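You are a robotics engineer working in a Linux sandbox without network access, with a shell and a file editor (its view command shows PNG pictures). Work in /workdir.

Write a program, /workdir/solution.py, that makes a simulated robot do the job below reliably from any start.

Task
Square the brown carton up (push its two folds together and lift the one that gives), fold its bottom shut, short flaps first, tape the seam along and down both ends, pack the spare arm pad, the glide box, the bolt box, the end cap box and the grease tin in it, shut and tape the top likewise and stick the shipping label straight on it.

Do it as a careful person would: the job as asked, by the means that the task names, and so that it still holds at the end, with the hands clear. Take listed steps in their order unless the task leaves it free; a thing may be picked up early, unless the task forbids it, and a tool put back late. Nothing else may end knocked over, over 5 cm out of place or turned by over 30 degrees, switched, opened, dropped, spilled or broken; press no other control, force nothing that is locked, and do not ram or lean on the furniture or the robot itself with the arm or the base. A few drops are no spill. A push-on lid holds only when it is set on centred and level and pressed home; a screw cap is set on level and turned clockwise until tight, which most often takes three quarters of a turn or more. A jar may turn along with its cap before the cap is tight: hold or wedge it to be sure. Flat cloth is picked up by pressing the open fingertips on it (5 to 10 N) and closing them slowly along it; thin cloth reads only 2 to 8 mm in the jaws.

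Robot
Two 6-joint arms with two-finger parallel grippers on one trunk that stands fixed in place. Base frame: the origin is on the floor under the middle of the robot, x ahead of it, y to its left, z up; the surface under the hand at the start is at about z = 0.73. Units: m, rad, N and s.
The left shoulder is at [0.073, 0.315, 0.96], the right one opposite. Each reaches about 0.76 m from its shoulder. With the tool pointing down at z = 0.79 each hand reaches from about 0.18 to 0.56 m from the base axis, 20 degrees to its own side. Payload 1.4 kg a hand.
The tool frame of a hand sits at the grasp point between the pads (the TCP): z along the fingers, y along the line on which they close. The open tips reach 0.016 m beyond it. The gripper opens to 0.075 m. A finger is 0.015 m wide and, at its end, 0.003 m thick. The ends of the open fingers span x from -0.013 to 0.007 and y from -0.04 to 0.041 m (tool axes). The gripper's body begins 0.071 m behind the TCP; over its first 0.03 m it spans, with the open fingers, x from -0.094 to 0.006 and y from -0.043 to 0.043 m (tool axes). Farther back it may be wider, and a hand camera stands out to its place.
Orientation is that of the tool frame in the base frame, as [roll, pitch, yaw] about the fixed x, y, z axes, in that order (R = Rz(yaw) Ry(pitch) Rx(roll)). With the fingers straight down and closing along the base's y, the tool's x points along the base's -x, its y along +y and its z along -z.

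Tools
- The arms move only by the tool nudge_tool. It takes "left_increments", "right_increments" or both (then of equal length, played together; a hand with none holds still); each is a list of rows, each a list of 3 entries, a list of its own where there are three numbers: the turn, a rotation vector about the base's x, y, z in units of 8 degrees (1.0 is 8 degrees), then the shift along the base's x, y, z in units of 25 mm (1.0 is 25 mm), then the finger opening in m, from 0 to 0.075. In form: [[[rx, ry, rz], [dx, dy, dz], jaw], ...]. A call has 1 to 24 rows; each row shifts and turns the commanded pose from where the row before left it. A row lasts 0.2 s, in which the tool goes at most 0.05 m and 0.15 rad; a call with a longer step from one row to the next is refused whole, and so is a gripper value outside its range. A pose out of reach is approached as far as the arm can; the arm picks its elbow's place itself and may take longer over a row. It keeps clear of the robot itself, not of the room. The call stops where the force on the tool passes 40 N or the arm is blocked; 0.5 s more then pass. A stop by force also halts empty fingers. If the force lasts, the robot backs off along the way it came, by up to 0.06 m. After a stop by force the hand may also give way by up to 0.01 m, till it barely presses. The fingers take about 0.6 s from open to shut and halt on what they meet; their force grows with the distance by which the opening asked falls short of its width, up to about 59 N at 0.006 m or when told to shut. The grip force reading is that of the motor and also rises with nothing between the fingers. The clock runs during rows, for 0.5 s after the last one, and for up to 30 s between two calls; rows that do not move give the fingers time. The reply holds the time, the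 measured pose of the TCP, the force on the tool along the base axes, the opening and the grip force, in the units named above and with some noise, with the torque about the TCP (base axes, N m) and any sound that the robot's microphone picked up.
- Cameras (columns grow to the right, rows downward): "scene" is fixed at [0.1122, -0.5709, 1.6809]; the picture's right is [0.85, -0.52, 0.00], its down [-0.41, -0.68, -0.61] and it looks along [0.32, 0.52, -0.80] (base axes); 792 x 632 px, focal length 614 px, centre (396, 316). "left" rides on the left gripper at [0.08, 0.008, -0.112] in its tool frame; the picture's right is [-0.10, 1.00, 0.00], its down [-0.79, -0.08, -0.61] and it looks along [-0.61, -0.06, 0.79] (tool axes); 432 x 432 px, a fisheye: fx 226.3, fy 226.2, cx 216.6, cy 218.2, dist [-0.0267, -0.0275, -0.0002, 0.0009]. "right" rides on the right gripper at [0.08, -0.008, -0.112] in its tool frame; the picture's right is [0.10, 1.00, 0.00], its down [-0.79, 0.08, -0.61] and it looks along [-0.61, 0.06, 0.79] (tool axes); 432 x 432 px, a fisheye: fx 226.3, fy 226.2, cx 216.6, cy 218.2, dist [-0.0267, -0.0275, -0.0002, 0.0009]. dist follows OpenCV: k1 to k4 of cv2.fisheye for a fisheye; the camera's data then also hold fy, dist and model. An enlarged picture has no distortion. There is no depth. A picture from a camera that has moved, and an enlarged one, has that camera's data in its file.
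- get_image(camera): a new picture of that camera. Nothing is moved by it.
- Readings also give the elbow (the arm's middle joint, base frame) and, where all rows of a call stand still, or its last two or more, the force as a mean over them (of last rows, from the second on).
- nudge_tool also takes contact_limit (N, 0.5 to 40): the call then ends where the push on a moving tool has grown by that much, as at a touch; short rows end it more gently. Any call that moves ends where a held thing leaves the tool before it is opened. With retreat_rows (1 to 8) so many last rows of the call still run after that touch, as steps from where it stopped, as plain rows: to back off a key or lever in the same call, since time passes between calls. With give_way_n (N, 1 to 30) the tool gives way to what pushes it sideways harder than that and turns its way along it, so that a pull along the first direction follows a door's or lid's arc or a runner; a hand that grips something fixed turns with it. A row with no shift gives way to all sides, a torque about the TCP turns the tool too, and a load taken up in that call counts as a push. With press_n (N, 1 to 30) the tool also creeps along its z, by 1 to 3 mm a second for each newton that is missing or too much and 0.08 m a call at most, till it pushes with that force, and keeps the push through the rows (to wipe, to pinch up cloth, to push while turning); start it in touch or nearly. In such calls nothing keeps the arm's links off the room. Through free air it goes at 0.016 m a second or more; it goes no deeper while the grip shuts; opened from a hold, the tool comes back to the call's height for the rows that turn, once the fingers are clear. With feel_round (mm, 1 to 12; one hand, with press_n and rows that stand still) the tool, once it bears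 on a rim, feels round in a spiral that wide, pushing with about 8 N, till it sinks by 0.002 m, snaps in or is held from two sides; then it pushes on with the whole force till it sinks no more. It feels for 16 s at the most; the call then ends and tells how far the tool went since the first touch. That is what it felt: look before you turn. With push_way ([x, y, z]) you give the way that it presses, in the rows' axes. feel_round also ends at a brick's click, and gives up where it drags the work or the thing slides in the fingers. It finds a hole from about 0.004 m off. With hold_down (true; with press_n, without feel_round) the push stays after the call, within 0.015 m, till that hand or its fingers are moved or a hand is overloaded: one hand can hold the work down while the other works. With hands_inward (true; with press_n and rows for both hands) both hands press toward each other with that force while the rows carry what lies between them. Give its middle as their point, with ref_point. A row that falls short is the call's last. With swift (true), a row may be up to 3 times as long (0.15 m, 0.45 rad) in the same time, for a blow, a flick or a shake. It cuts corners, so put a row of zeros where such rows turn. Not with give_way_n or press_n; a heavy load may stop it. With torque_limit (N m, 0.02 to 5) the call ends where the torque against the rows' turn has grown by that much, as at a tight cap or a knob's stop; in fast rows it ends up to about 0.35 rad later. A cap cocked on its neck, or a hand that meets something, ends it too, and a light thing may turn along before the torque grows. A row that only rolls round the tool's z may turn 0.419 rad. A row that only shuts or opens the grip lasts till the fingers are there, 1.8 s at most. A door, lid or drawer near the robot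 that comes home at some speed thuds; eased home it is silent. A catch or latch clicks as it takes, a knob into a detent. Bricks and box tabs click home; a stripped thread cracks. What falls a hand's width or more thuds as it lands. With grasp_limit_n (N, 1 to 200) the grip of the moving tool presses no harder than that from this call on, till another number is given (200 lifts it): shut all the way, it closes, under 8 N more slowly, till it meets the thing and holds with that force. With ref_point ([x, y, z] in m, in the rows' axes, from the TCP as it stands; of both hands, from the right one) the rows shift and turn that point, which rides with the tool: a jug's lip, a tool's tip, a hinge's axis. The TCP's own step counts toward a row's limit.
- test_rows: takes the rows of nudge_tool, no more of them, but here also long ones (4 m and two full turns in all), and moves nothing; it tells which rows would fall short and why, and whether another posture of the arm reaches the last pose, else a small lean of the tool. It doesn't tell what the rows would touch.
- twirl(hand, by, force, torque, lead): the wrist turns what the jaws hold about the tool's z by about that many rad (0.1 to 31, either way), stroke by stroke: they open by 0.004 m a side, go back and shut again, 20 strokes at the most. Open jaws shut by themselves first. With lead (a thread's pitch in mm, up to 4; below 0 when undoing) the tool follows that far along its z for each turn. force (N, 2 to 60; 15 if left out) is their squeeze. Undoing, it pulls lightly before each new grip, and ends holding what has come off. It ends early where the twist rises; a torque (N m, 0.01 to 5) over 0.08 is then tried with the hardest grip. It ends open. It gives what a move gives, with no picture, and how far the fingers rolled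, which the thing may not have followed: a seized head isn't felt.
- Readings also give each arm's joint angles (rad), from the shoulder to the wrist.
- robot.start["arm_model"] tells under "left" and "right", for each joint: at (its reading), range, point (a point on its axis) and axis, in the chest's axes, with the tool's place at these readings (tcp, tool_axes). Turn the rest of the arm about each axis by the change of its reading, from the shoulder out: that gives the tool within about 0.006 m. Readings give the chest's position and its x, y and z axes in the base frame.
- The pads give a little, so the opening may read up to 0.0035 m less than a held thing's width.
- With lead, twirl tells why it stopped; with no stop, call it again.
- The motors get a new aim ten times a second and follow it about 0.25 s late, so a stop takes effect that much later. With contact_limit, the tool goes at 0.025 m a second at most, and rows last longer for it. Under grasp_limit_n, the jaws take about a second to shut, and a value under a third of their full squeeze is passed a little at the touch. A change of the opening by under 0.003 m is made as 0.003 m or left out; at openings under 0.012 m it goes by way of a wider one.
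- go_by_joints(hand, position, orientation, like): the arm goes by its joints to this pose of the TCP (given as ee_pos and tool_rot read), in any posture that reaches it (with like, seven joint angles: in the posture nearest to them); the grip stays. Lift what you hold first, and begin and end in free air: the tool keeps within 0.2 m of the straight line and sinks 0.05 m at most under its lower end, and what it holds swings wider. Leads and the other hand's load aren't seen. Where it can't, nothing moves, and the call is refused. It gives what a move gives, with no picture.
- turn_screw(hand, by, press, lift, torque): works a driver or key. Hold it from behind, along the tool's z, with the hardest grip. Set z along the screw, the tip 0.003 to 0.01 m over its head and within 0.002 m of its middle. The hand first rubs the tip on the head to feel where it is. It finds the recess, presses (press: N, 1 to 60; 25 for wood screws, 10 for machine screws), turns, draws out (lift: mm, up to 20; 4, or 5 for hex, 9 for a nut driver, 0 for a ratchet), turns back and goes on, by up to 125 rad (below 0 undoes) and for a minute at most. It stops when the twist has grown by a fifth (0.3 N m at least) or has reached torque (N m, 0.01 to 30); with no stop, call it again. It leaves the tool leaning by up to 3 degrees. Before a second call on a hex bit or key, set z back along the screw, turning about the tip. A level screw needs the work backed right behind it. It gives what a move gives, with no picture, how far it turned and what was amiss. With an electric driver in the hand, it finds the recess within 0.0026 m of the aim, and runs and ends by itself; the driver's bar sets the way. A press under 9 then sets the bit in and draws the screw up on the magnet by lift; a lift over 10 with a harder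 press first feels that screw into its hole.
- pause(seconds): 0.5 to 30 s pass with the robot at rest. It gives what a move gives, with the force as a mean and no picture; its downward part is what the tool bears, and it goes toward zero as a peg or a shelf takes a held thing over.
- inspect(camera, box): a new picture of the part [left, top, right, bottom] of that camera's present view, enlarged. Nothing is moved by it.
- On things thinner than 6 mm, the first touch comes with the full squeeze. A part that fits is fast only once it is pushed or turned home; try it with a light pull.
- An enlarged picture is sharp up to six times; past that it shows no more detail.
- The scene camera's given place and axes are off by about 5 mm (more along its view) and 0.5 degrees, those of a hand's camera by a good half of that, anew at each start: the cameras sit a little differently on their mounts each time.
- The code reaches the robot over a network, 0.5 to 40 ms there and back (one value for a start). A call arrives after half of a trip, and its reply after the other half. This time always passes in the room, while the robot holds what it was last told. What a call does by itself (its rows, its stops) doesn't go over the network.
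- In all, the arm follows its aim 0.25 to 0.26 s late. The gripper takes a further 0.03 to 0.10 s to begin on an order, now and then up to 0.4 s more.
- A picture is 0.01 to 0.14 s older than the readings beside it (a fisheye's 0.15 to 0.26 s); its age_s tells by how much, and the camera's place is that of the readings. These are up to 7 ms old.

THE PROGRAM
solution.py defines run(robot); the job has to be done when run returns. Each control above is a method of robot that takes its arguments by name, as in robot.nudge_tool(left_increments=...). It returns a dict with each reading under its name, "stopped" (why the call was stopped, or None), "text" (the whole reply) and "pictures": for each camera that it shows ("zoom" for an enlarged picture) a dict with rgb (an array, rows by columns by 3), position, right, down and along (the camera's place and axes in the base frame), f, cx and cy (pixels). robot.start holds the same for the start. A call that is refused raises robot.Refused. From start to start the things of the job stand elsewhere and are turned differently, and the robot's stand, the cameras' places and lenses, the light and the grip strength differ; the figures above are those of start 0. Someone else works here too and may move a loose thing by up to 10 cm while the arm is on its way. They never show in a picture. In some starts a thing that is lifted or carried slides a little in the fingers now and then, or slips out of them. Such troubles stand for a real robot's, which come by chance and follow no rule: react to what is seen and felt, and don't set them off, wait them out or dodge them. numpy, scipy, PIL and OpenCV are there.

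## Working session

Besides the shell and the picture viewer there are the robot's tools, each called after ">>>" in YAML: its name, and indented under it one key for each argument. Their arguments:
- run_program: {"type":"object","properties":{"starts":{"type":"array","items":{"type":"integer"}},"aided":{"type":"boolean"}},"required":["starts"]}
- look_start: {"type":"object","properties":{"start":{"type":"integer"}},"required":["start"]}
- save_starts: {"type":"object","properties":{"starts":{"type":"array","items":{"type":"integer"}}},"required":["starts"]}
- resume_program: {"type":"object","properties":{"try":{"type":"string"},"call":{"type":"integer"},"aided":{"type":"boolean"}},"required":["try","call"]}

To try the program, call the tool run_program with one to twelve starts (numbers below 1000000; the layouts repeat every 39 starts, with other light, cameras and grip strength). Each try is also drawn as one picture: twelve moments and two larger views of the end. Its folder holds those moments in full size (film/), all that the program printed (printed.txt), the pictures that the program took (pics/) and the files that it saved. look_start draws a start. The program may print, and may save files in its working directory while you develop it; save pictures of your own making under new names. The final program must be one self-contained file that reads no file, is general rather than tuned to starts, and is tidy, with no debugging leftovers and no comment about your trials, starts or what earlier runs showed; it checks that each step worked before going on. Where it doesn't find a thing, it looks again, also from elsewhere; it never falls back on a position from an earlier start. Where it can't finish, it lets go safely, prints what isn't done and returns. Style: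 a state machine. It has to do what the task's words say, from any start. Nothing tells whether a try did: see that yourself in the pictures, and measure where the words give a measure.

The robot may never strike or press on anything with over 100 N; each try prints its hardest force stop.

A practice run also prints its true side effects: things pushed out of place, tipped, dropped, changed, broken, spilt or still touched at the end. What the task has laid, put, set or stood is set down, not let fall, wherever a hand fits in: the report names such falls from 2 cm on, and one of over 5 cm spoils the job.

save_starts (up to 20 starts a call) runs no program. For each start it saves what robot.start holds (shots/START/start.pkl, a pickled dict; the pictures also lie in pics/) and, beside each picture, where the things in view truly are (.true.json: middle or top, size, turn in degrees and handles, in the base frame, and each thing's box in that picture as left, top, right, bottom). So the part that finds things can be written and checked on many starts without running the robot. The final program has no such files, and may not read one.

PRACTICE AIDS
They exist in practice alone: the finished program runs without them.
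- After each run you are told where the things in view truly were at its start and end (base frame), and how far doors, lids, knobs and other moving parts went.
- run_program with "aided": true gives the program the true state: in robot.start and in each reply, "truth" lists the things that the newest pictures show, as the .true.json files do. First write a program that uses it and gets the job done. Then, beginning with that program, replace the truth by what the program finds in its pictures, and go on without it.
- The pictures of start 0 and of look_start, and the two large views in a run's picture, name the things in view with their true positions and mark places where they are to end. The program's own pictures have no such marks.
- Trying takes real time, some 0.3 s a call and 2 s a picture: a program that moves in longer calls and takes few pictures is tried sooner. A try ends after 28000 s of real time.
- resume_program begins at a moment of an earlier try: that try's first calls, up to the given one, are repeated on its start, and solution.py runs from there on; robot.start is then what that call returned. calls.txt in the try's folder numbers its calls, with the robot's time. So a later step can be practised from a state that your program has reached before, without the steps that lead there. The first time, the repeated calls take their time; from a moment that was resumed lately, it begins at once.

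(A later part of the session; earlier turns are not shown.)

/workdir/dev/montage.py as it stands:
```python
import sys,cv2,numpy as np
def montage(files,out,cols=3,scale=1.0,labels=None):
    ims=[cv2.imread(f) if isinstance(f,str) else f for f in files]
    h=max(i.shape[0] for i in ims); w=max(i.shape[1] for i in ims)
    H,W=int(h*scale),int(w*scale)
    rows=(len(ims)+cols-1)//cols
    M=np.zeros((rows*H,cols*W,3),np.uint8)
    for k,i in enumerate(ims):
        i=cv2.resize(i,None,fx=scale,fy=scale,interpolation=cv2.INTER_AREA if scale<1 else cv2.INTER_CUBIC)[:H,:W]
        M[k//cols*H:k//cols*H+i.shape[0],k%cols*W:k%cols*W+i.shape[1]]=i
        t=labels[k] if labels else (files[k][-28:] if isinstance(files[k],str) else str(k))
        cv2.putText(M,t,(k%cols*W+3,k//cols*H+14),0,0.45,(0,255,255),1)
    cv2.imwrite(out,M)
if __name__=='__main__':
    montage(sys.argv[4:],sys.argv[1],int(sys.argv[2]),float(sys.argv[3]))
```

>>> run_program:
  starts: [1]

```text
start 1: the program ran to its end; ended at 0 s after 9 calls; force stops 0; side effects: none; picture: runs/002_start1/film.png
truly, at the start (base frame, m): brown carton middle [0.439, 0.037, 0.732], turned -100.0 degrees; spare arm pad middle [0.496, 0.353, 0.754], turned 81.0 degrees; brown carton inside top [0.395, 0.045, 0.818], turned -100.0 degrees; glide box middle [0.698, 0.281, 0.761], turned 81.0 degrees; bolt box middle [0.603, 0.29, 0.757], turned 81.0 degrees; end cap box middle [0.712, 0.375, 0.759], turned 171.0 degrees; grease tin middle [0.608, 0.386, 0.757], turned 81.0 degrees; shipping label middle [0.539, -0.485, 0.817], turned -83.0 degrees; red tape gun middle [0.499, -0.333, 0.771], turned 7.0 degrees; packing board middle [0.516, -0.417, 0.736], turned -83.0 degrees; label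 feeder middle [0.565, -0.482, 0.779], turned -83.0 degrees; brown carton right bottom flap middle [0.314, -0.148, 0.735], turned to -0.0 degrees (shut 90.0, open 0.0); teal work t-shirt middle [0.477, 0.623, 0.774], its own corners (two of the hem, then the upper outer ends) [[0.383, 0.614, 0.734], [0.487, 0.642, 0.732], [0.396, 0.494, 0.742], [0.408, 0.682, 0.731]], the middle of its top edge [0.587, 0.59, 0.734], 12% lying open; brown carton back bottom flap middle [0.316, -0.113, 0.742], turned to 0.0 degrees (shut 90.0, open 0.0); brown carton back wall middle [0.408, -0.13, 0.742], turned to 178.0 degrees (shut 90.0, open 0.0); brown carton back top flap middle [0.501, -0.147, 0.742], turned to 0.0 degrees (shut 90.0, open 0.0)
truly, at the end (base frame, m): brown carton middle [0.439, 0.037, 0.732], turned -100.0 degrees; spare arm pad middle [0.496, 0.353, 0.754], turned 81.0 degrees; brown carton inside top [0.395, 0.045, 0.818], turned -100.0 degrees; glide box middle [0.698, 0.281, 0.761], turned 81.0 degrees; bolt box middle [0.603, 0.29, 0.757], turned 81.0 degrees; end cap box middle [0.712, 0.375, 0.759], turned 171.0 degrees; grease tin middle [0.608, 0.386, 0.757], turned 81.0 degrees; shipping label middle [0.539, -0.485, 0.817], turned -83.0 degrees; red tape gun middle [0.499, -0.333, 0.771], turned 7.0 degrees; packing board middle [0.516, -0.417, 0.736], turned -83.0 degrees; label feeder middle [0.565, -0.482, 0.779], turned -83.0 degrees; brown carton right bottom flap middle [0.314, -0.148, 0.735], turned to -0.0 degrees (shut 90.0, open 0.0); teal work t-shirt middle [0.477, 0.623, 0.774], its own corners (two of the hem, then the upper outer ends) [[0.383, 0.614, 0.734], [0.487, 0.642, 0.732], [0.396, 0.494, 0.742], [0.408, 0.682, 0.731]],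 the middle of its top edge [0.587, 0.59, 0.734], 12% lying open; brown carton back bottom flap middle [0.316, -0.113, 0.742], turned to 0.0 degrees (shut 90.0, open 0.0); brown carton back wall middle [0.408, -0.13, 0.742], turned to 178.0 degrees (shut 90.0, open 0.0); brown carton back top flap middle [0.501, -0.147, 0.742], turned to 0.0 degrees (shut 90.0, open 0.0)
truly, parts that move: brown carton right bottom flap turns from 90 (shut) to 0 (open) degrees: -0 at the start, -0 to -0 on the way, -0 at the end; brown carton back bottom flap turns from 90 (shut) to 0 (open) degrees: 0 at the start, 0 to 0 on the way, 0 at the end; brown carton back wall turns from 90 (shut) to 0 (open) degrees: 178 at the start, 178 to 178 on the way, 178 at the end; brown carton back top flap turns from 90 (shut) to 0 (open) degrees: 0 at the start, 0 to 0 on the way, 0 at the end
['Refused', '_answer', '_n', 'start']
2.83 times; it has an f, cx and cy of its own
dict_keys(['stopped', 'text', '2.83 times; it has an f, cx and cy of its own', 'pictures'])
{'position': array([0.0685, 0.5325, 1.686 ]), 'right': array([-0.7584, -0.6518,  0.    ]), 'down': array([-0.5028,  0.5851, -0.6362]), 'along': array([ 0.4147, -0.4825, -0.7715]), 'f': 2194.1, 'cx': 950.4, 'cy': -119.6, 'age_s': 0.116} (632, 792, 3)
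None
```

```bash
cd /workdir; ls -R runs/002_start1 | head -50; cd runs/002_start1; python3 ../../dev/montage.py ../../view/m.png 2 1.0 board.png b1.png b2.png b3.png;  python3 ../../dev/montage.py ../../view/m2.png 2 1.0 gun.png gun2.png lab.png car.png
```

```text
runs/002_start1:
b1.png
b2.png
b3.png
board.png
calls.txt
car.png
film
film.png
gun.png
gun2.png
items.png
lab.png
pics
printed.txt
solution.py

runs/002_start1/film:
00_0s.png
01_0s.png
02_0s.png
03_0s.png
04_0s.png
05_0s.png
06_0s.png
07_0s.png
08_0s.png
09_0s.png
10_0s.png
11_0s.png

runs/002_start1/pics:
000_left.json
000_left.png
000_right.json
000_right.png
000_scene.json
000_scene.png
001_zoom.json
001_zoom.png
002_zoom.json
002_zoom.png
003_zoom.json
003_zoom.png
004_zoom.json
004_zoom.png
005_zoom.json
005_zoom.png
006_zoom.json
006_zoom.png
```

View /workdir/view/m.png

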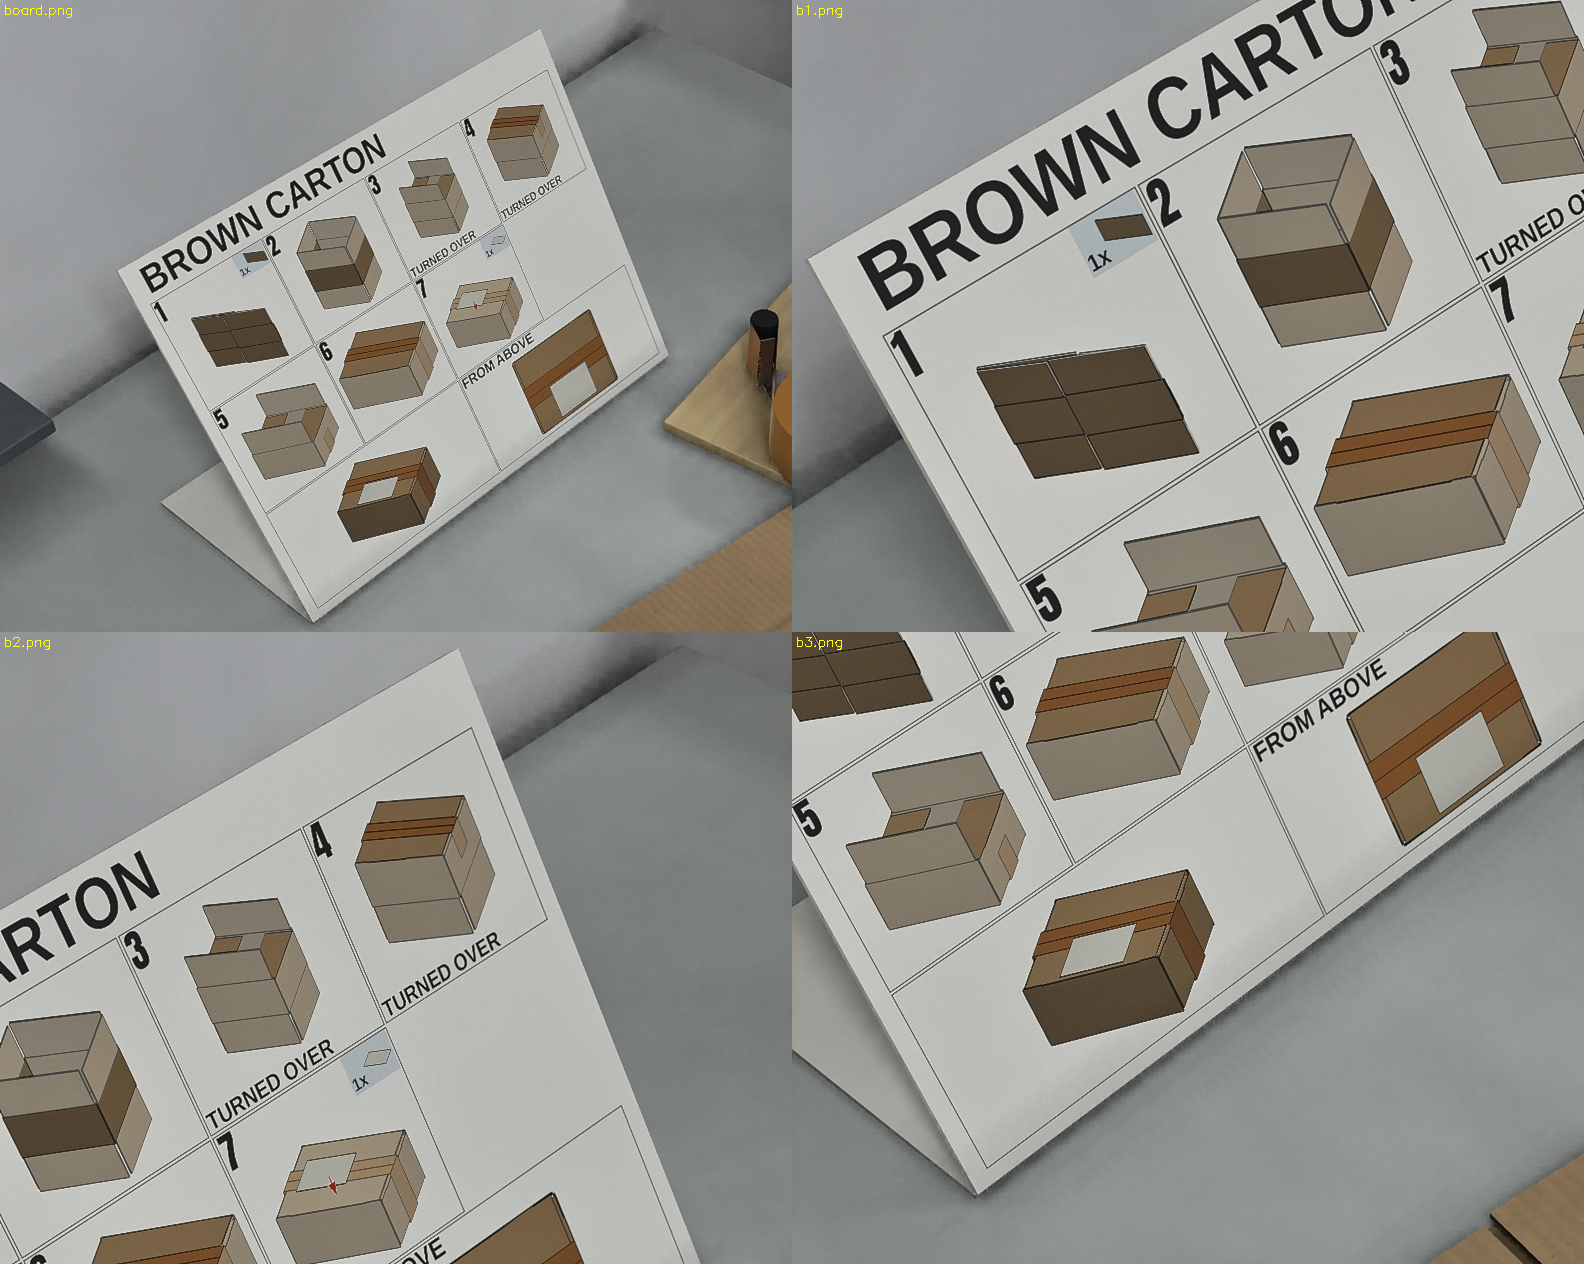

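View /workdir/view/m2.png

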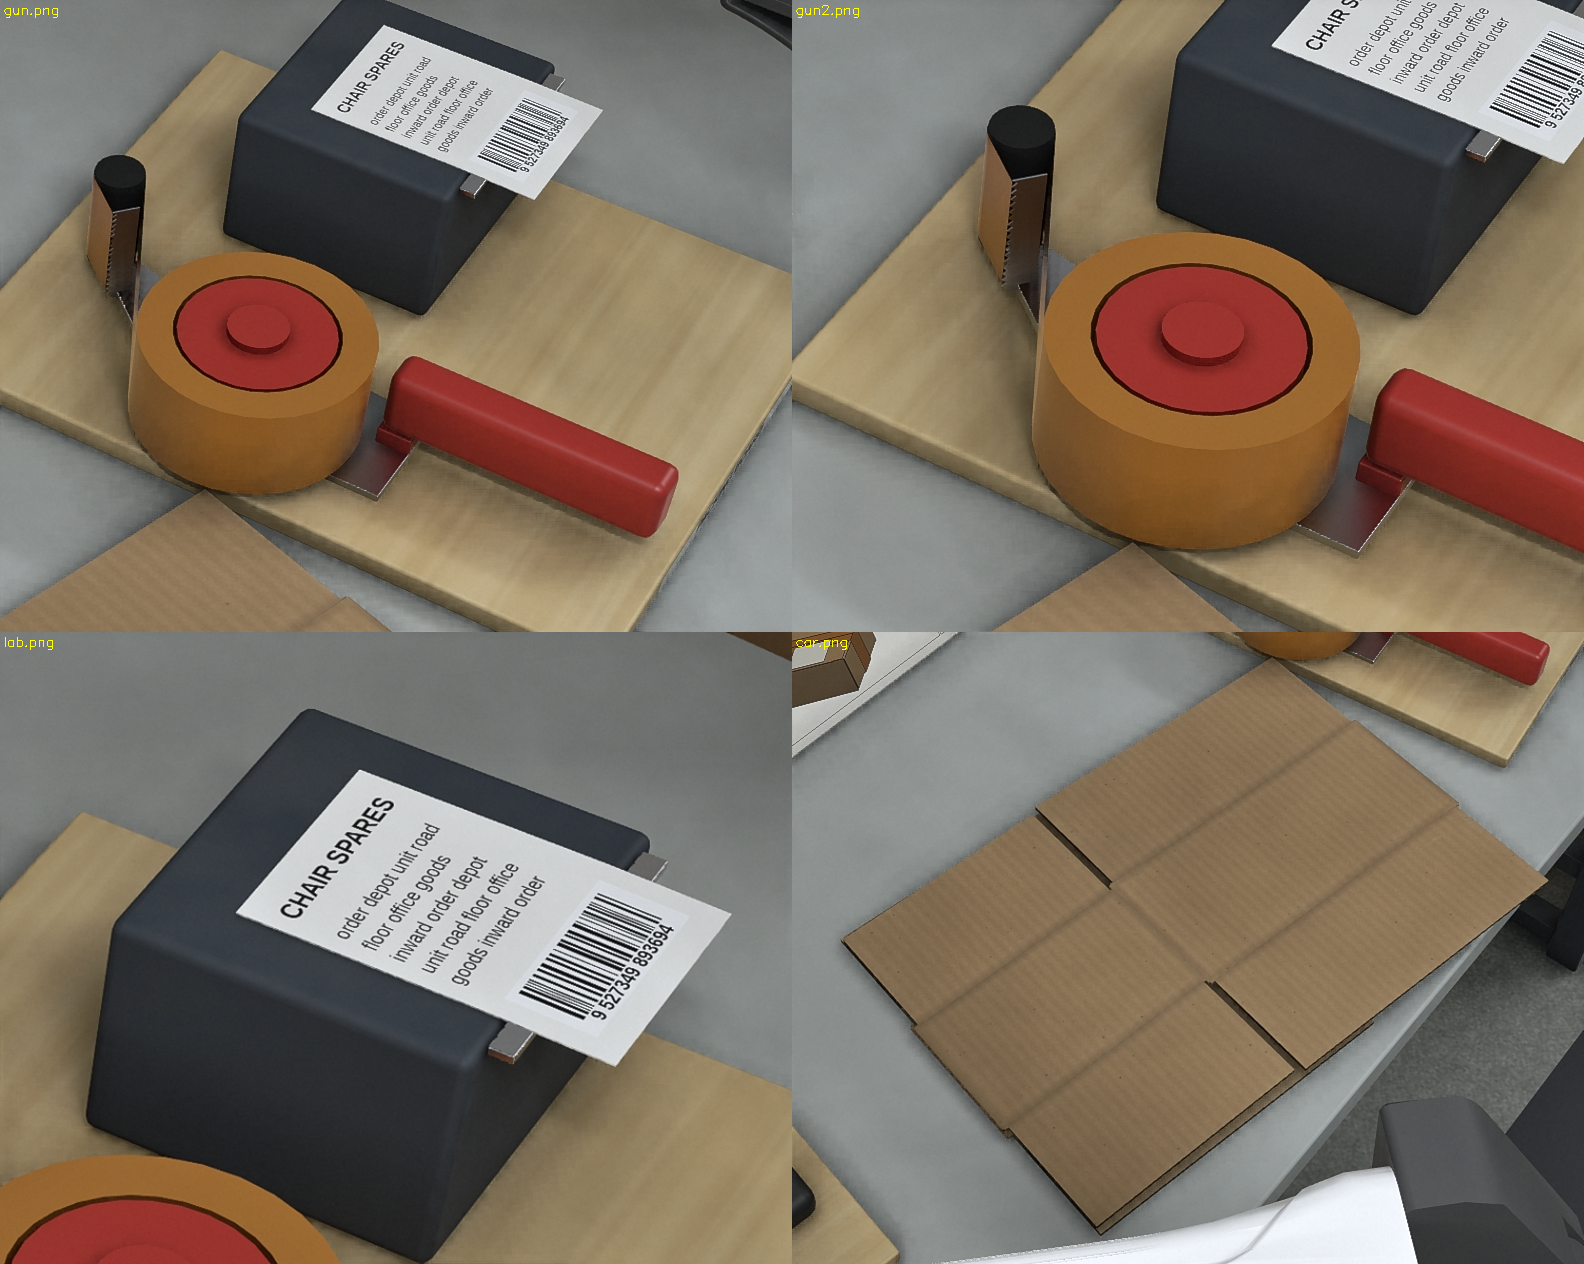

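```bash
cd /workdir; python3 - <<'E'
import json,glob,pickle,numpy as np
for s in range(20):
    T={}
    for c in ['scene','left','right']:
        for t in json.load(open(f'shots/{s}/pics/000_{c}.true.json'))['things']: T[t['name']]=t
    d=pickle.load(open(f'shots/{s}/start.pkl','rb'))
    def f(n,k='centre'):
        t=T.get(n); 
        return '%-20s'%('-' if t is None else '%.2f,%.2f,%d'%(t[k][0],t[k][1],t['yaw']))
    p=d['pictures']['scene']
    print('%2d'%s,'car',f('brown carton inside','top'),'ord',f('order board'),'pad',f('spare arm pad'),'gun',f('red tape gun'),'lab',f('shipping label'),'cam',np.round(p['position'],2),p['f'],p['rgb'].shape[:2], 'tz',T['packing board']['foot_top_z'][0] if 'packing board' in T else '')
    extra=[n for n in T if not any(k in n for k in['carton','pad','box','tin','label','board','gun','t-shirt'])]
    if extra: print(extra)
E
cat > solution.py <<'E'
import numpy as np, cv2, time
def run(robot):
    def show(r): print({k:v for k,v in r.items() if k not in('text','pictures','truth') and ('right' in k and 'elbow' not in k or k in('clock','stopped'))}, list(r.get('pictures',{}).keys()))
    show(robot.start)
    z=[[0,0,0],[0,0,0],0.075]
    t=time.time()
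    r=robot.nudge_tool(right_increments=[z]);print(r['text']);print(time.time()-t)
    for i in range(3):
        r=robot.nudge_tool(right_increments=[z]);show(r)
    for d in ([1,0,0],[-1,0,0],[0,1,0],[0,-1,0],[0,0,1],[0,0,-1]):
        t=time.time()
        r=robot.nudge_tool(right_increments=[[[0,0,0],d,0.075]]*4);show(r);print(time.time()-t)
    for i in range(6):
        r=robot.nudge_tool(right_increments=[[[0,0,0],[0.08,0,0],0.075]]);print(r['right_ee_pos'])
    r=robot.pause(seconds=1);print(r['text'])
    r=robot.test_rows(right_increments=[[[0,0,0],[20,0,0],0.075]]);print(r['text'])
    t=time.time();r=robot.get_image(camera='left');print(r['text'],r.keys(),time.time()-t)
    t=time.time();r=robot.inspect(camera='left',box=[100,100,330,330]);print(r['text'],{k:v for k,v in r['pictures']['zoom'].items() if k!='rgb'},r['pictures']['zoom']['rgb'].shape,time.time()-t)
    t=time.time();r=robot.go_by_joints(hand='left',position=[0.35,0.3,0.95],orientation=[3.1416,0,3.1416]);print(r['text'],time.time()-t)
E
```

```text
 0 car 0.44,0.06,-85        ord 0.48,0.38,89         pad 0.39,0.38,89         gun 0.51,-0.32,-1        lab 0.52,-0.48,-91       cam [ 0.11 -0.57  1.68] 614.0 (632, 792) tz 0.73
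 1 car 0.40,0.04,-100       ord -                    pad 0.50,0.35,81         gun 0.50,-0.33,7         lab 0.54,-0.48,-83       cam [0.07 0.53 1.69] 775.7 (632, 792) tz 0.73
 2 car 0.37,0.02,-82        ord -                    pad 0.76,0.30,-86        gun -                    lab 0.53,-0.49,-86       cam [0.28 0.82 1.53] 868.2 (632, 792) tz 
 3 car 0.45,0.07,-90        ord -                    pad 0.66,0.34,-90        gun -                    lab 0.58,-0.47,-90       cam [0.22 0.73 1.64] 868.2 (632, 792) tz 
 4 car 0.41,0.04,-106       ord 0.50,0.30,-94        pad 0.59,0.30,-94        gun -                    lab 0.54,-0.51,-85       cam [ 0.19 -0.65  1.69] 616.7 (632, 792) tz 
 5 car 0.40,0.03,-90        ord -                    pad 0.52,0.32,90         gun -                    lab 0.54,-0.52,-90       cam [0.1  0.53 1.7 ] 828.4 (632, 792) tz 
 6 car 0.35,0.18,-86        ord 0.51,0.44,-93        pad 0.60,0.44,-93        gun -                    lab 0.53,-0.33,-88       cam [-0.64 -0.92  1.8 ] 868.2 (632, 792) tz 
 7 car 0.34,-0.02,-65       ord 0.41,0.27,-94        pad 0.51,0.26,-94        gun -                    lab 0.42,-0.55,-89       cam [ 0.22 -0.81  1.57] 675.7 (632, 792) tz 
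 8 car 0.43,0.02,-93        ord 0.55,0.28,-86        pad 0.64,0.29,-86        gun -                    lab 0.55,-0.51,-99       cam [ 0.21 -0.85  1.43] 674.5 (632, 792) tz 
 9 car 0.40,0.14,-87        ord -                    pad 0.70,0.41,-81        gun -                    lab 0.57,-0.39,-92       cam [0.23 0.72 1.66] 816.2 (632, 792) tz 
10 car 0.37,-0.04,-83       ord 0.51,0.25,-105       pad 0.60,0.22,-105       gun 0.50,-0.40,-2        lab 0.52,-0.56,-92       cam [ 0.35 -0.7   1.64] 548.7 (632, 792) tz 0.73
11 car 0.39,-0.04,-73       ord 0.47,0.24,-94        pad 0.56,0.24,-94        gun -                    lab 0.53,-0.55,-86       cam [ 0.2  -0.75  1.63] 630.7 (632, 792) tz 
12 car 0.33,-0.04,-86       ord 0.43,0.24,-98        pad 0.52,0.23,-98        gun -                    lab 0.49,-0.54,-84       cam [0.13 0.43 1.71] 622.5 (632, 792) tz 
13 car 0.38,-0.04,-89       ord -                    pad 0.42,0.28,93         gun -                    lab 0.52,-0.55,-91       cam [0.18 0.65 1.65] 603.5 (632, 792) tz 
14 car 0.43,0.08,-99        ord -                    pad 0.41,0.36,84         gun -                    lab 0.63,-0.49,-74       cam [ 0.2  -0.75  1.56] 670.8 (632, 792) tz 
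15 car 0.45,0.17,-86        ord 0.54,0.47,-97        pad 0.64,0.46,-97        gun -                    lab 0.59,-0.36,-89       cam [ 0.11 -0.66  1.95] 815.5 (632, 792) tz 
16 car 0.47,0.01,-103       ord -                    pad 0.73,0.26,-100       gun -                    lab 0.59,-0.56,-88       cam [ 0.16 -0.83  1.51] 654.8 (632, 792) tz 
17 car 0.41,0.08,-57        ord -                    pad 0.60,0.38,-88        gun -                    lab 0.52,-0.47,-97       cam [ 0.29 -0.72  1.61] 561.5 (632, 792) tz 
18 car 0.39,-0.02,-58       ord -                    pad 0.56,0.27,-96        gun -                    lab 0.48,-0.56,-90       cam [-0.09 -1.42  1.93] 868.2 (632, 792) tz 
19 car 0.38,0.18,-85        ord -                    pad 0.58,0.43,-98        gun -                    lab 0.48,-0.37,-107      cam [0.17 0.71 1.68] 738.6 (632, 792) tz 
```

>>> run_program:
  starts: [1]

```text
start 1: the program ran to its end; ended at 18 s after 21 calls; force stops 0; side effects: none; picture: runs/003_start1/film.png
truly, at the start (base frame, m): brown carton middle [0.439, 0.037, 0.732], turned -100.0 degrees; spare arm pad middle [0.496, 0.353, 0.754], turned 81.0 degrees; brown carton inside top [0.395, 0.045, 0.818], turned -100.0 degrees; glide box middle [0.698, 0.281, 0.761], turned 81.0 degrees; bolt box middle [0.603, 0.29, 0.757], turned 81.0 degrees; end cap box middle [0.712, 0.375, 0.759], turned 171.0 degrees; grease tin middle [0.608, 0.386, 0.757], turned 81.0 degrees; shipping label middle [0.539, -0.485, 0.817], turned -83.0 degrees; red tape gun middle [0.499, -0.333, 0.771], turned 7.0 degrees; packing board middle [0.516, -0.417, 0.736], turned -83.0 degrees; label feeder middle [0.565, -0.482, 0.779], turned -83.0 degrees; brown carton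 right bottom flap middle [0.314, -0.148, 0.735], turned to -0.0 degrees (shut 90.0, open 0.0); teal work t-shirt middle [0.477, 0.623, 0.774], its own corners (two of the hem, then the upper outer ends) [[0.383, 0.614, 0.734], [0.487, 0.642, 0.732], [0.396, 0.494, 0.742], [0.408, 0.682, 0.731]], the middle of its top edge [0.587, 0.59, 0.734], 12% lying open; brown carton back bottom flap middle [0.316, -0.113, 0.742], turned to 0.0 degrees (shut 90.0, open 0.0); brown carton back wall middle [0.408, -0.13, 0.742], turned to 178.0 degrees (shut 90.0, open 0.0); brown carton back top flap middle [0.501, -0.147, 0.742], turned to 0.0 degrees (shut 90.0, open 0.0)
truly, at the end (base frame, m): brown carton middle [0.439, 0.037, 0.732], turned -100.0 degrees; spare arm pad middle [0.496, 0.353, 0.754], turned 81.0 degrees; brown carton inside top [0.395, 0.045, 0.818], turned -100.0 degrees; glide box middle [0.698, 0.281, 0.761], turned 81.0 degrees; bolt box middle [0.603, 0.29, 0.757], turned 81.0 degrees; end cap box middle [0.712, 0.375, 0.759], turned 171.0 degrees; grease tin middle [0.608, 0.386, 0.757], turned 81.0 degrees; shipping label middle [0.539, -0.485, 0.817], turned -83.0 degrees; red tape gun middle [0.499, -0.333, 0.771], turned 7.0 degrees; packing board middle [0.516, -0.417, 0.736], turned -83.0 degrees; brown carton left bottom flap middle [0.357, 0.088, 0.739], turned to 0.0 degrees (shut 90.0, open 0.0); label feeder middle [0.565, -0.482, 0.779], turned -83.0 degrees; brown carton right bottom flap middle [0.314, -0.148, 0.735], turned to -0.0 degrees (shut 90.0, open 0.0); brown carton right wall middle [0.402, -0.165, 0.735], turned to 2.0 degrees (shut 90.0, open 0.0); order board middle [0.59, 0.338, 0.736], turned 81.0 degrees; brown carton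 left wall middle [0.446, 0.071, 0.739], turned to 2.0 degrees (shut 90.0, open 0.0)
truly, parts that move: brown carton right bottom flap turns from 90 (shut) to 0 (open) degrees: -0 at the start, -0 to -0 on the way, -0 at the end; brown carton back bottom flap turns from 90 (shut) to 0 (open) degrees: 0 at the start, 0 to 0 on the way, 0 at the end; brown carton back wall turns from 90 (shut) to 0 (open) degrees: 178 at the start, 178 to 178 on the way, 178 at the end; brown carton back top flap turns from 90 (shut) to 0 (open) degrees: 0 at the start, 0 to 0 on the way, 0 at the end; brown carton left bottom flap turns from 90 (shut) to 0 (open) degrees: 0 at the start, 0 to 0 on the way, 0 at the end; brown carton left wall turns from 90 (shut) to 0 (open) degrees: 2 at the start, 2 to 2 on the way, 2 at the end; brown carton front bottom flap turns from 90 (shut) to 0 (open) degrees: 0 at the start, 0 to 0 on the way, 0 at the end; brown carton right wall turns from 90 (shut) to 0 (open) degrees: 2 at the start, 2 to 2 on the way, 2 at the end
orque': [0.05, 0.12, -0.08], 'right_opening': 0.0749, 'right_finger_force': 0.1, 'right_joint angles': [-0.375, 0.127, 0.0, 1.881, 1.175, 1.571, -0.353], "right joints allow a turn about the tool's z of": [2.618, -1.745]} []
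0.8275573253631592
[0.2913, -0.4074, 0.9328]
[0.2908, -0.4068, 0.9311]
[0.2909, -0.4065, 0.9297]
[0.2909, -0.4061, 0.9281]
[0.2938, -0.4069, 0.9282]
[0.295, -0.4074, 0.928]
clock: 16.3
left_ee_pos: [0.2152, 0.5023, 1.0221]
left_tool_rot: [3.115, -0.002, -3.129]
left_contact_force: [0.5, -1.1, 0.7]
left_mean force: [-0.01, -0.02, -0.21]
left_ft_torque: [-0.02, 0.01, 0.03]
left_opening: 0.0749
left_finger_force: 0.1
left_joint angles: [-0.782, 0.04, 0.0, 1.618, 1.466, 1.59, -0.771]
left_elbow: [0.082, 0.3219, 1.2242]
right_ee_pos: [0.2952, -0.4074, 0.9281]
right_tool_rot: [3.128, -0.04, 3.124]
right_contact_force: [-6.8, 2.0, -2.3]
right_mean force: [-6.97, 1.54, -2.07]
right_ft_torque: [0.0, 0.04, 0.01]
right_opening: 0.0749
right_finger_force: 0.1
right_joint angles: [-0.37, 0.164, 0.0, 1.862, 1.157, 1.571, -0.351]
right_elbow: [0.1192, -0.3228, 1.2199]
chest position: [-0.0002, 0.0001, 0.9601]
chest axes: [[1.0, 0.0, 0.0], [0.0, 1.0, 0.0], [0.0, 0.0, 1.0]]
right hand would fall short: row 1 (row 1: joint 4 at its end (1 is at the shoulder); short by 0.327 m and 0.0 rad; no clear posture reaches the last pose from here)
taken dict_keys(['stopped', 'text', 'taken', 'pictures']) 0.46518731117248535
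1.48 times; it has an f, cx and cy of its own {'position': array([0.1361, 0.5058, 1.134 ]), 'right': array([0.0861, 0.9959, 0.0274]), 'down': array([ 0.7897, -0.0849,  0.6076]), 'along': array([ 0.6076, -0.0306, -0.7937]), 'f': 335.1, 'cx': 219.7, 'cy': 223.5, 'age_s': 0.237} (432, 432, 3) 0.3699607849121094
clock: 17.5
left_ee_pos: [0.3474, 0.3017, 0.9585]
left_tool_rot: [3.138, 0.002, 3.093]
left_contact_force: [0.4, -0.4, 3.2]
left_ft_torque: [0.01, 0.14, -0.02]
left_opening: 0.0749
left_finger_force: 0.1
left_joint angles: [0.003, 0.227, 0.0, 1.658, 1.255, 1.574, -0.045]
left_elbow: [0.1391, 0.2999, 1.217]
right_ee_pos: [0.2954, -0.4075, 0.9281]
right_tool_rot: [3.128, -0.04, 3.124]
right_contact_force: [-6.7, 2.2, -2.7]
right_ft_torque: [-0.02, 0.01, 0.03]
right_opening: 0.0749
right_finger_force: 0.0
right_joint angles: [-0.368, 0.164, 0.0, 1.862, 1.157, 1.571, -0.351]
right_elbow: [0.1192, -0.3228, 1.2199]
chest position: [-0.0002, 0.0001, 0.9601]
chest axes: [[1.0, -0.0001, 0.0], [0.0001, 1.0, 0.0], [0.0, 0.0, 1.0]] 0.7770817279815674
```

```bash
cd /workdir; head -c 6000 runs/003_start1/printed.txt | cut -c1-420 | sed -n '16,50p'; cat runs/003_start1/calls.txt | cut -c1-200 | head -8
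```

```text
right_ft_torque: [-0.03, 0.0, -0.01]
right_opening: 0.0749
right_finger_force: 0.0
right_joint angles: [-0.377, 0.119, 0.0, 1.682, 1.372, 1.571, -0.363]
right_elbow: [0.108, -0.3191, 1.2218]
right joints allow a turn about the tool's z of: [2.618, -1.745]
chest position: [-0.0002, 0.0001, 0.9601]
chest axes: [[1.0, 0.0, 0.0], [0.0, 1.0, 0.0], [0.0, 0.0, 1.0]]
0.5003781318664551
{'stopped': None, 'clock': 1.5, 'right_ee_pos': [0.2911, -0.4086, 0.9859], 'right_tool_rot': [3.131, -0.029, 3.128], 'right_contact_force': [0.4, 0.2, 0.0], 'right_mean force': [-0.16, 0.15, -0.13], 'right_ft_torque': [0.0, 0.03, 0.01], 'right_opening': 0.0749, 'right_finger_force': 0.1, 'right_joint angles': [-0.377, 0.119, 0.0, 1.682, 1.372, 1.571, -0.363], "right joints allow a turn about the tool's z of": [2.618,
{'stopped': None, 'clock': 2.2, 'right_ee_pos': [0.2911, -0.4086, 0.9859], 'right_tool_rot': [3.131, -0.029, 3.128], 'right_contact_force': [0.1, 0.9, -0.5], 'right_mean force': [0.09, -0.02, -0.04], 'right_ft_torque': [0.02, 0.0, 0.0], 'right_opening': 0.0749, 'right_finger_force': 0.2, 'right_joint angles': [-0.377, 0.119, 0.0, 1.682, 1.372, 1.571, -0.363], "right joints allow a turn about the tool's z of": [2.618,
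{'stopped': None, 'clock': 2.9, 'right_ee_pos': [0.2911, -0.4086, 0.9859], 'right_tool_rot': [3.131, -0.029, 3.128], 'right_contact_force': [0.0, 0.8, 0.6], 'right_mean force': [0.06, -0.31, 0.15], 'right_ft_torque': [-0.02, 0.03, 0.0], 'right_opening': 0.0749, 'right_finger_force': 0.0, 'right_joint angles': [-0.377, 0.119, 0.0, 1.682, 1.372, 1.571, -0.363], "right joints allow a turn about the tool's z of": [2.618,
{'stopped': None, 'clock': 4.2, 'right_ee_pos': [0.393, -0.4129, 0.9875], 'right_tool_rot': [3.141, 0.004, 3.138], 'right_contact_force': [-9.4, 1.8, -4.3], 'right_ft_torque': [-0.05, -0.09, 0.06], 'right_opening': 0.0749, 'right_finger_force': 0.1, 'right_joint angles': [-0.291, 0.483, 0.0, 1.192, 1.464, 1.569, -0.288], "right joints allow a turn about the tool's z of": [2.443, -1.745]} []
0.8341536521911621
{'stopped': None, 'clock': 5.6, 'right_ee_pos': [0.2891, -0.4054, 0.9854], 'right_tool_rot': [3.118, -0.063, 3.115], 'right_contact_force': [5.1, -1.6, 2.9], 'right_ft_torque': [0.06, 0.05, -0.06], 'right_opening': 0.0749, 'right_finger_force': 0.1, 'right_joint angles': [-0.372, 0.14, 0.0, 1.667, 1.401, 1.571, -0.346], "right joints allow a turn about the tool's z of": [2.618, -1.745]} []
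0.8357162475585938
{'stopped': None, 'clock': 6.9, 'right_ee_pos': [0.2908, -0.3111, 0.9847], 'right_tool_rot': [3.131, -0.056, -3.128], 'right_contact_force': [6.9, -0.7, 2.5], 'right_ft_torque': [-0.07, 0.12, 0.09], 'right_opening': 0.0749, 'right_finger_force': 0.1, 'right_joint angles': [-0.044, 0.063, 0.0, 1.754, 1.382, 1.564, -0.056], "right joints allow a turn about the tool's z of": [2.094, -2.094]} []
1.048917293548584
{'stopped': None, 'clock': 8.2, 'right_ee_pos': [0.2844, -0.4031, 0.9858], 'right_tool_rot': [3.126, -0.044, 3.102], 'right_contact_force': [-6.1, 3.0, -3.0], 'right_ft_torque': [0.04, 0.04, -0.1], 'right_opening': 0.0749, 'right_finger_force': 0.1, 'right_joint angles': [-0.372, 0.103, 0.0, 1.703, 1.382, 1.571, -0.332], "right joints allow a turn about the tool's z of": [2.618, -1.745]} []
0.8375344276428223
{'stopped': None, 'clock': 9.1, 'right_ee_pos': [0.2942, -0.4078, 1.0254], 'right_tool_rot': [3.141, 0.0, 3.119], 'right_contact_force': [-5.3, 3.5, -4.7], 'right_ft_torque': [-0.04, -0.08, -0.1], 'right_opening': 0.0749, 'right_finger_force': 0.0, 'right_joint angles': [-0.374, 0.115, 0.0, 1.524, 1.503, 1.571, -0.349], 'right hand out of reach, approached as far as the arm can': 'row 2 (row 2: joint 4 at its end (1 
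0.6072924137115479
{'stopped': None, 'clock': 10.4, 'right_ee_pos': [0.2867, -0.4058, 0.9342], 'right_tool_rot': [3.128, -0.038, 3.119], 'right_contact_force': [0.0, 0.2, 2.3], 'right_ft_torque': [0.05, 0.12, -0.08], 'right_opening': 0.0749, 'right_finger_force': 0.1, 'right_joint angles': [-0.375, 0.127, 0.0, 1.881, 1.175, 1.571, -0.353], "right joints allow a turn about the tool's z of": [2.618, -1.745]} []
0.8275573253631592
[0.2913, -0.4074, 0.9328]
[0.2908, -0.4068, 0.9311]
[0.2909, -0.4065, 0.9297]
[0.2909, -0.4061, 0.9281]
[0.2938, -0.4069, 0.9282]
[0.295, -0.4074, 0.928]
clock: 16.3
left_ee_pos: [0.2152, 0.5023, 1.0221]
left_tool_rot: [3.115, -0.002, -3.129]
left_contact_force: [0.5, -1.1, 0.7]
left_mean force: [-0.01, -0.02, -0.21]
1 0.8 s nudge_tool
2 1.5 s nudge_tool
3 2.2 s nudge_tool
4 2.9 s nudge_tool
5 4.2 s nudge_tool
6 5.6 s nudge_tool
7 6.9 s nudge_tool
8 8.2 s nudge_tool
```

```bash
cd /workdir; python3 -c "
import cv2
a=cv2.imread('runs/003_start1/film.png');print(a.shape);cv2.imwrite('view/m.png',cv2.resize(a,None,fx=0.6,fy=0.6,interpolation=cv2.INTER_AREA));print(cv2.imread('runs/003_start1/film/'+sorted(__import__('os').listdir('runs/003_start1/film'))[0]).shape)"; ls runs/003_start1/film runs/003_start1/pics
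```

```text
(1000, 1280, 3)
(400, 640, 3)
runs/003_start1/film:
00_0s.png
01_0s.png
02_6s.png
03_6s.png
04_6s.png
05_11s.png
06_11s.png
07_16s.png
08_16s.png
09_16s.png
10_18s.png
11_18s.png

runs/003_start1/pics:
000_left.json
000_left.png
000_right.json
000_right.png
000_scene.json
000_scene.png
022_left.json
022_left.png
023_zoom.json
023_zoom.png
```

View /workdir/view/m.png

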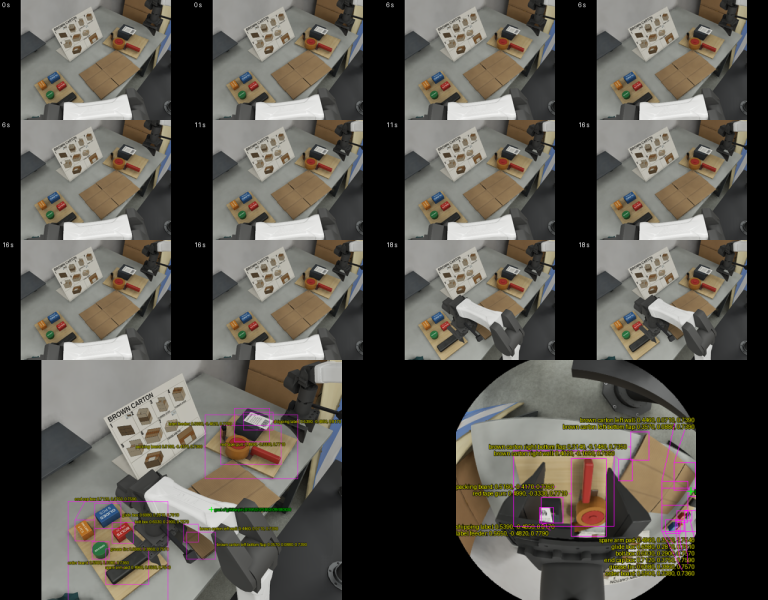

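```bash
cd /workdir; cat > dev/kin.py <<'E'
import numpy as np
import cv2
from scipy.spatial.transform import Rotation

HANDS = ('left', 'right')
X, Y, Z = np.eye(3)
DEG = np.pi / 180
SHOULDER = {'left': np.array([0.06, 0.3, 0.96]), 'right': np.array([0.06, -0.3, 0.96])}
SHOULDER_OUT, UPPER_ARM, FOREARM, FOREARM_BEND = 0.02, 0.264, 0.2522, 0.2402
WRIST_LINK, HAND_LENGTH, FINGER_OFFSET = 0.074, 0.1662, 0.044
JOINT_LOW = np.array([-2.5, -1.536, 0.035, -1.536, -1.536, -2.059])
JOINT_HIGH = np.array([2.5, 2.059, 3.054, 1.536, 1.536, 2.059])


def vec(*a):
    return np.array(a, float)


def unit(v):
    return np.asarray(v, float) / np.linalg.norm(v)


def rot(v):
    return cv2.Rodrigues(np.asarray(v, float))[0]


def rotvec(R):
    return Rotation.from_matrix(R).as_rotvec()


def frame(R, p):
    T = np.eye(4)
    T[:3, :3], T[:3, 3] = R, p
    return T


def shift(*v):
    return frame(np.eye(3), vec(*v).ravel())


def turn(v, about=(0, 0, 0)):
    R = rot(v)
    return frame(R, np.asarray(about) - R @ about)


def inv(T):
    return frame(T[:3, :3].T, -T[:3, :3].T @ T[:3, 3])


def apply(T, P):
    return np.asarray(P, float) @ T[:3, :3].T + T[:3, 3]


def tool(p, z, x):
    """Tool frame at p with the fingers along z and the camera side toward x."""
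    z = unit(z)
    x = unit(x - np.dot(x, z) * z)
    return frame(np.column_stack([x, np.cross(z, x), z]), p)


def blend(A, B, s):
    return frame(rot(s * rotvec(B[:3, :3] @ A[:3, :3].T)) @ A[:3, :3], A[:3, 3] + s * (B[:3, 3] - A[:3, 3]))


def forward(hand, q):
    """Tool frame, and a point and an axis for each joint."""
    e, n = vec(np.cos(q[0]), np.sin(q[0]), 0), vec(-np.sin(q[0]), np.cos(q[0]), 0)
    way = lambda a: np.sin(a) * e + np.cos(a) * Z
    shoulder = SHOULDER[hand] + SHOULDER_OUT * e
    elbow = shoulder + UPPER_ARM * way(q[1])
    wrist = elbow + FOREARM * way(q[1] + q[2] - FOREARM_BEND)
    d, m = way(q[1] + q[2] + q[3]), way(q[1] + q[2] + q[3] + np.pi / 2)
    knuckle = wrist + WRIST_LINK * d
    z = np.cos(q[4]) * d + np.sin(q[4]) * n
    y = np.cos(q[4]) * n - np.sin(q[4]) * d
    x, y = np.cos(q[5]) * m + np.sin(q[5]) * y, np.cos(q[5]) * y - np.sin(q[5]) * m
    T = frame(np.column_stack([x, y, z]), knuckle + HAND_LENGTH * z + FINGER_OFFSET * x)
    return T, np.array([SHOULDER[hand], shoulder, elbow, wrist, knuckle, knuckle]), np.array([Z, n, n, n, -m, z])


def inverse(hand, T):
    """Joint angles for a tool frame, and their margin to the nearest limit (below 0: out of reach)."""
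    x, z = T[:3, 0], T[:3, 2]
    k = T[:3, 3] - HAND_LENGTH * z - FINGER_OFFSET * x - SHOULDER[hand]
    pan = np.arctan2(k[1], k[0])
    e, n = vec(np.cos(pan), np.sin(pan), 0), vec(-np.sin(pan), np.cos(pan), 0)
    side = np.arcsin(np.clip(z @ n, -1, 1))
    pitch = (np.arctan2(z @ e, z[2]) + 1.0) % (2 * np.pi) - 1.0
    d, m = np.sin(pitch) * e + np.cos(pitch) * Z, np.cos(pitch) * e - np.sin(pitch) * Z
    roll = np.arctan2(x @ (np.cos(side) * n - np.sin(side) * d), x @ m)
    r, h = k @ e - SHOULDER_OUT - WRIST_LINK * np.sin(pitch), k[2] - WRIST_LINK * np.cos(pitch)
    c = (r * r + h * h - UPPER_ARM ** 2 - FOREARM ** 2) / (2 * UPPER_ARM * FOREARM)
    bend = np.arccos(np.clip(c, -1, 1))
    lift = np.arctan2(r, h) - np.arctan2(FOREARM * np.sin(bend), UPPER_ARM + FOREARM * np.cos(bend))
    q = vec(pan, lift, bend + FOREARM_BEND, pitch - lift - bend - FOREARM_BEND, side, roll)
    return q, min((q - JOINT_LOW).min(), (JOINT_HIGH - q).min(), 2.5 * (0.985 - c))


def jacobian(hand, q):
    T, points, axes = forward(hand, q)
    return np.vstack([np.cross(axes, T[:3, 3] - points).T, axes.T])


def read_pose(reply, hand):
    return frame(Rotation.from_euler('xyz', reply[hand + '_tool_rot']).as_matrix(), reply[hand + '_ee_pos'])
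E
cd dev; python3 - <<'E'
from kin import *
import pickle
np.set_printoptions(precision=3,suppress=True,linewidth=150)
for s in (0,1,4,5,6,7):
    d=pickle.load(open(f'../shots/{s}/start.pkl','rb'))
    for h in HANDS:
        T=read_pose(d,h); q,m=inverse(h,T)
        print(h,q,round(m,2),d[h+'_joint angles'],np.abs(forward(h,q)[0]-T).max().round(5), d['chest position'])
E
```

```text
left [0.845 0.078 1.625 1.454 0.005 0.829] 0.08 [-0.845, 0.077, 0.0, 1.627, 1.454, 1.576, -0.829] 0.0 [0.0, 0.0001, 0.9597]
right [-0.322  0.13   1.795  1.249 -0.002 -0.307] 0.29 [-0.321, 0.131, 0.0, 1.796, 1.248, 1.574, -0.305] 0.0 [0.0, 0.0001, 0.9597]
left [0.782 0.041 1.617 1.467 0.02  0.77 ] 0.07 [-0.784, 0.04, 0.0, 1.618, 1.466, 1.59, -0.771] 0.0 [-0.0002, 0.0001, 0.9601]
right [-0.378  0.119  1.682  1.371 -0.    -0.364] 0.16 [-0.377, 0.119, 0.0, 1.682, 1.372, 1.571, -0.363] 0.0 [-0.0002, 0.0001, 0.9601]
left [-0.159  0.071  1.845  1.216  0.014 -0.149] 0.32 [0.159, 0.068, 0.0, 1.847, 1.215, 1.585, 0.15] 0.0 [-0.0001, 0.0002, 0.9598]
right [ 0.795  0.333  1.525  1.273 -0.008  0.774] 0.26 [0.796, 0.333, 0.0, 1.525, 1.272, 1.578, 0.773] 0.0 [-0.0001, 0.0002, 0.9598]
left [0.75  0.073 1.774 1.295 0.021 0.737] 0.24 [-0.75, 0.072, 0.0, 1.773, 1.295, 1.592, -0.737] 0.0 [0.0002, -0.0001, 0.9602]
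right [ 0.625  0.413  1.411  1.303 -0.021  0.611] 0.23 [0.625, 0.414, 0.0, 1.41, 1.304, 1.592, 0.611] 0.0 [0.0002, -0.0001, 0.9602]
left [0.495 0.219 1.674 1.234 0.018 0.483] 0.3 [-0.497, 0.218, 0.0, 1.674, 1.234, 1.588, -0.483] 0.0 [-0.0001, 0.0001, 0.96]
right [ 0.932  0.598  1.131  1.403 -0.006  0.908] 0.13 [0.932, 0.599, 0.0, 1.129, 1.403, 1.578, 0.908] 0.0 [-0.0001, 0.0001, 0.96]
left [-0.483  0.184  1.52   1.425 -0.017 -0.471] 0.11 [0.482, 0.183, 0.0, 1.52, 1.426, 1.553, 0.471] 0.0 [0.0001, -0.0002, 0.96]
right [0.726 0.198 1.508 1.424 0.005 0.71 ] 0.11 [0.726, 0.197, 0.0, 1.51, 1.424, 1.567, 0.71] 0.0 [0.0001, -0.0002, 0.96]
```

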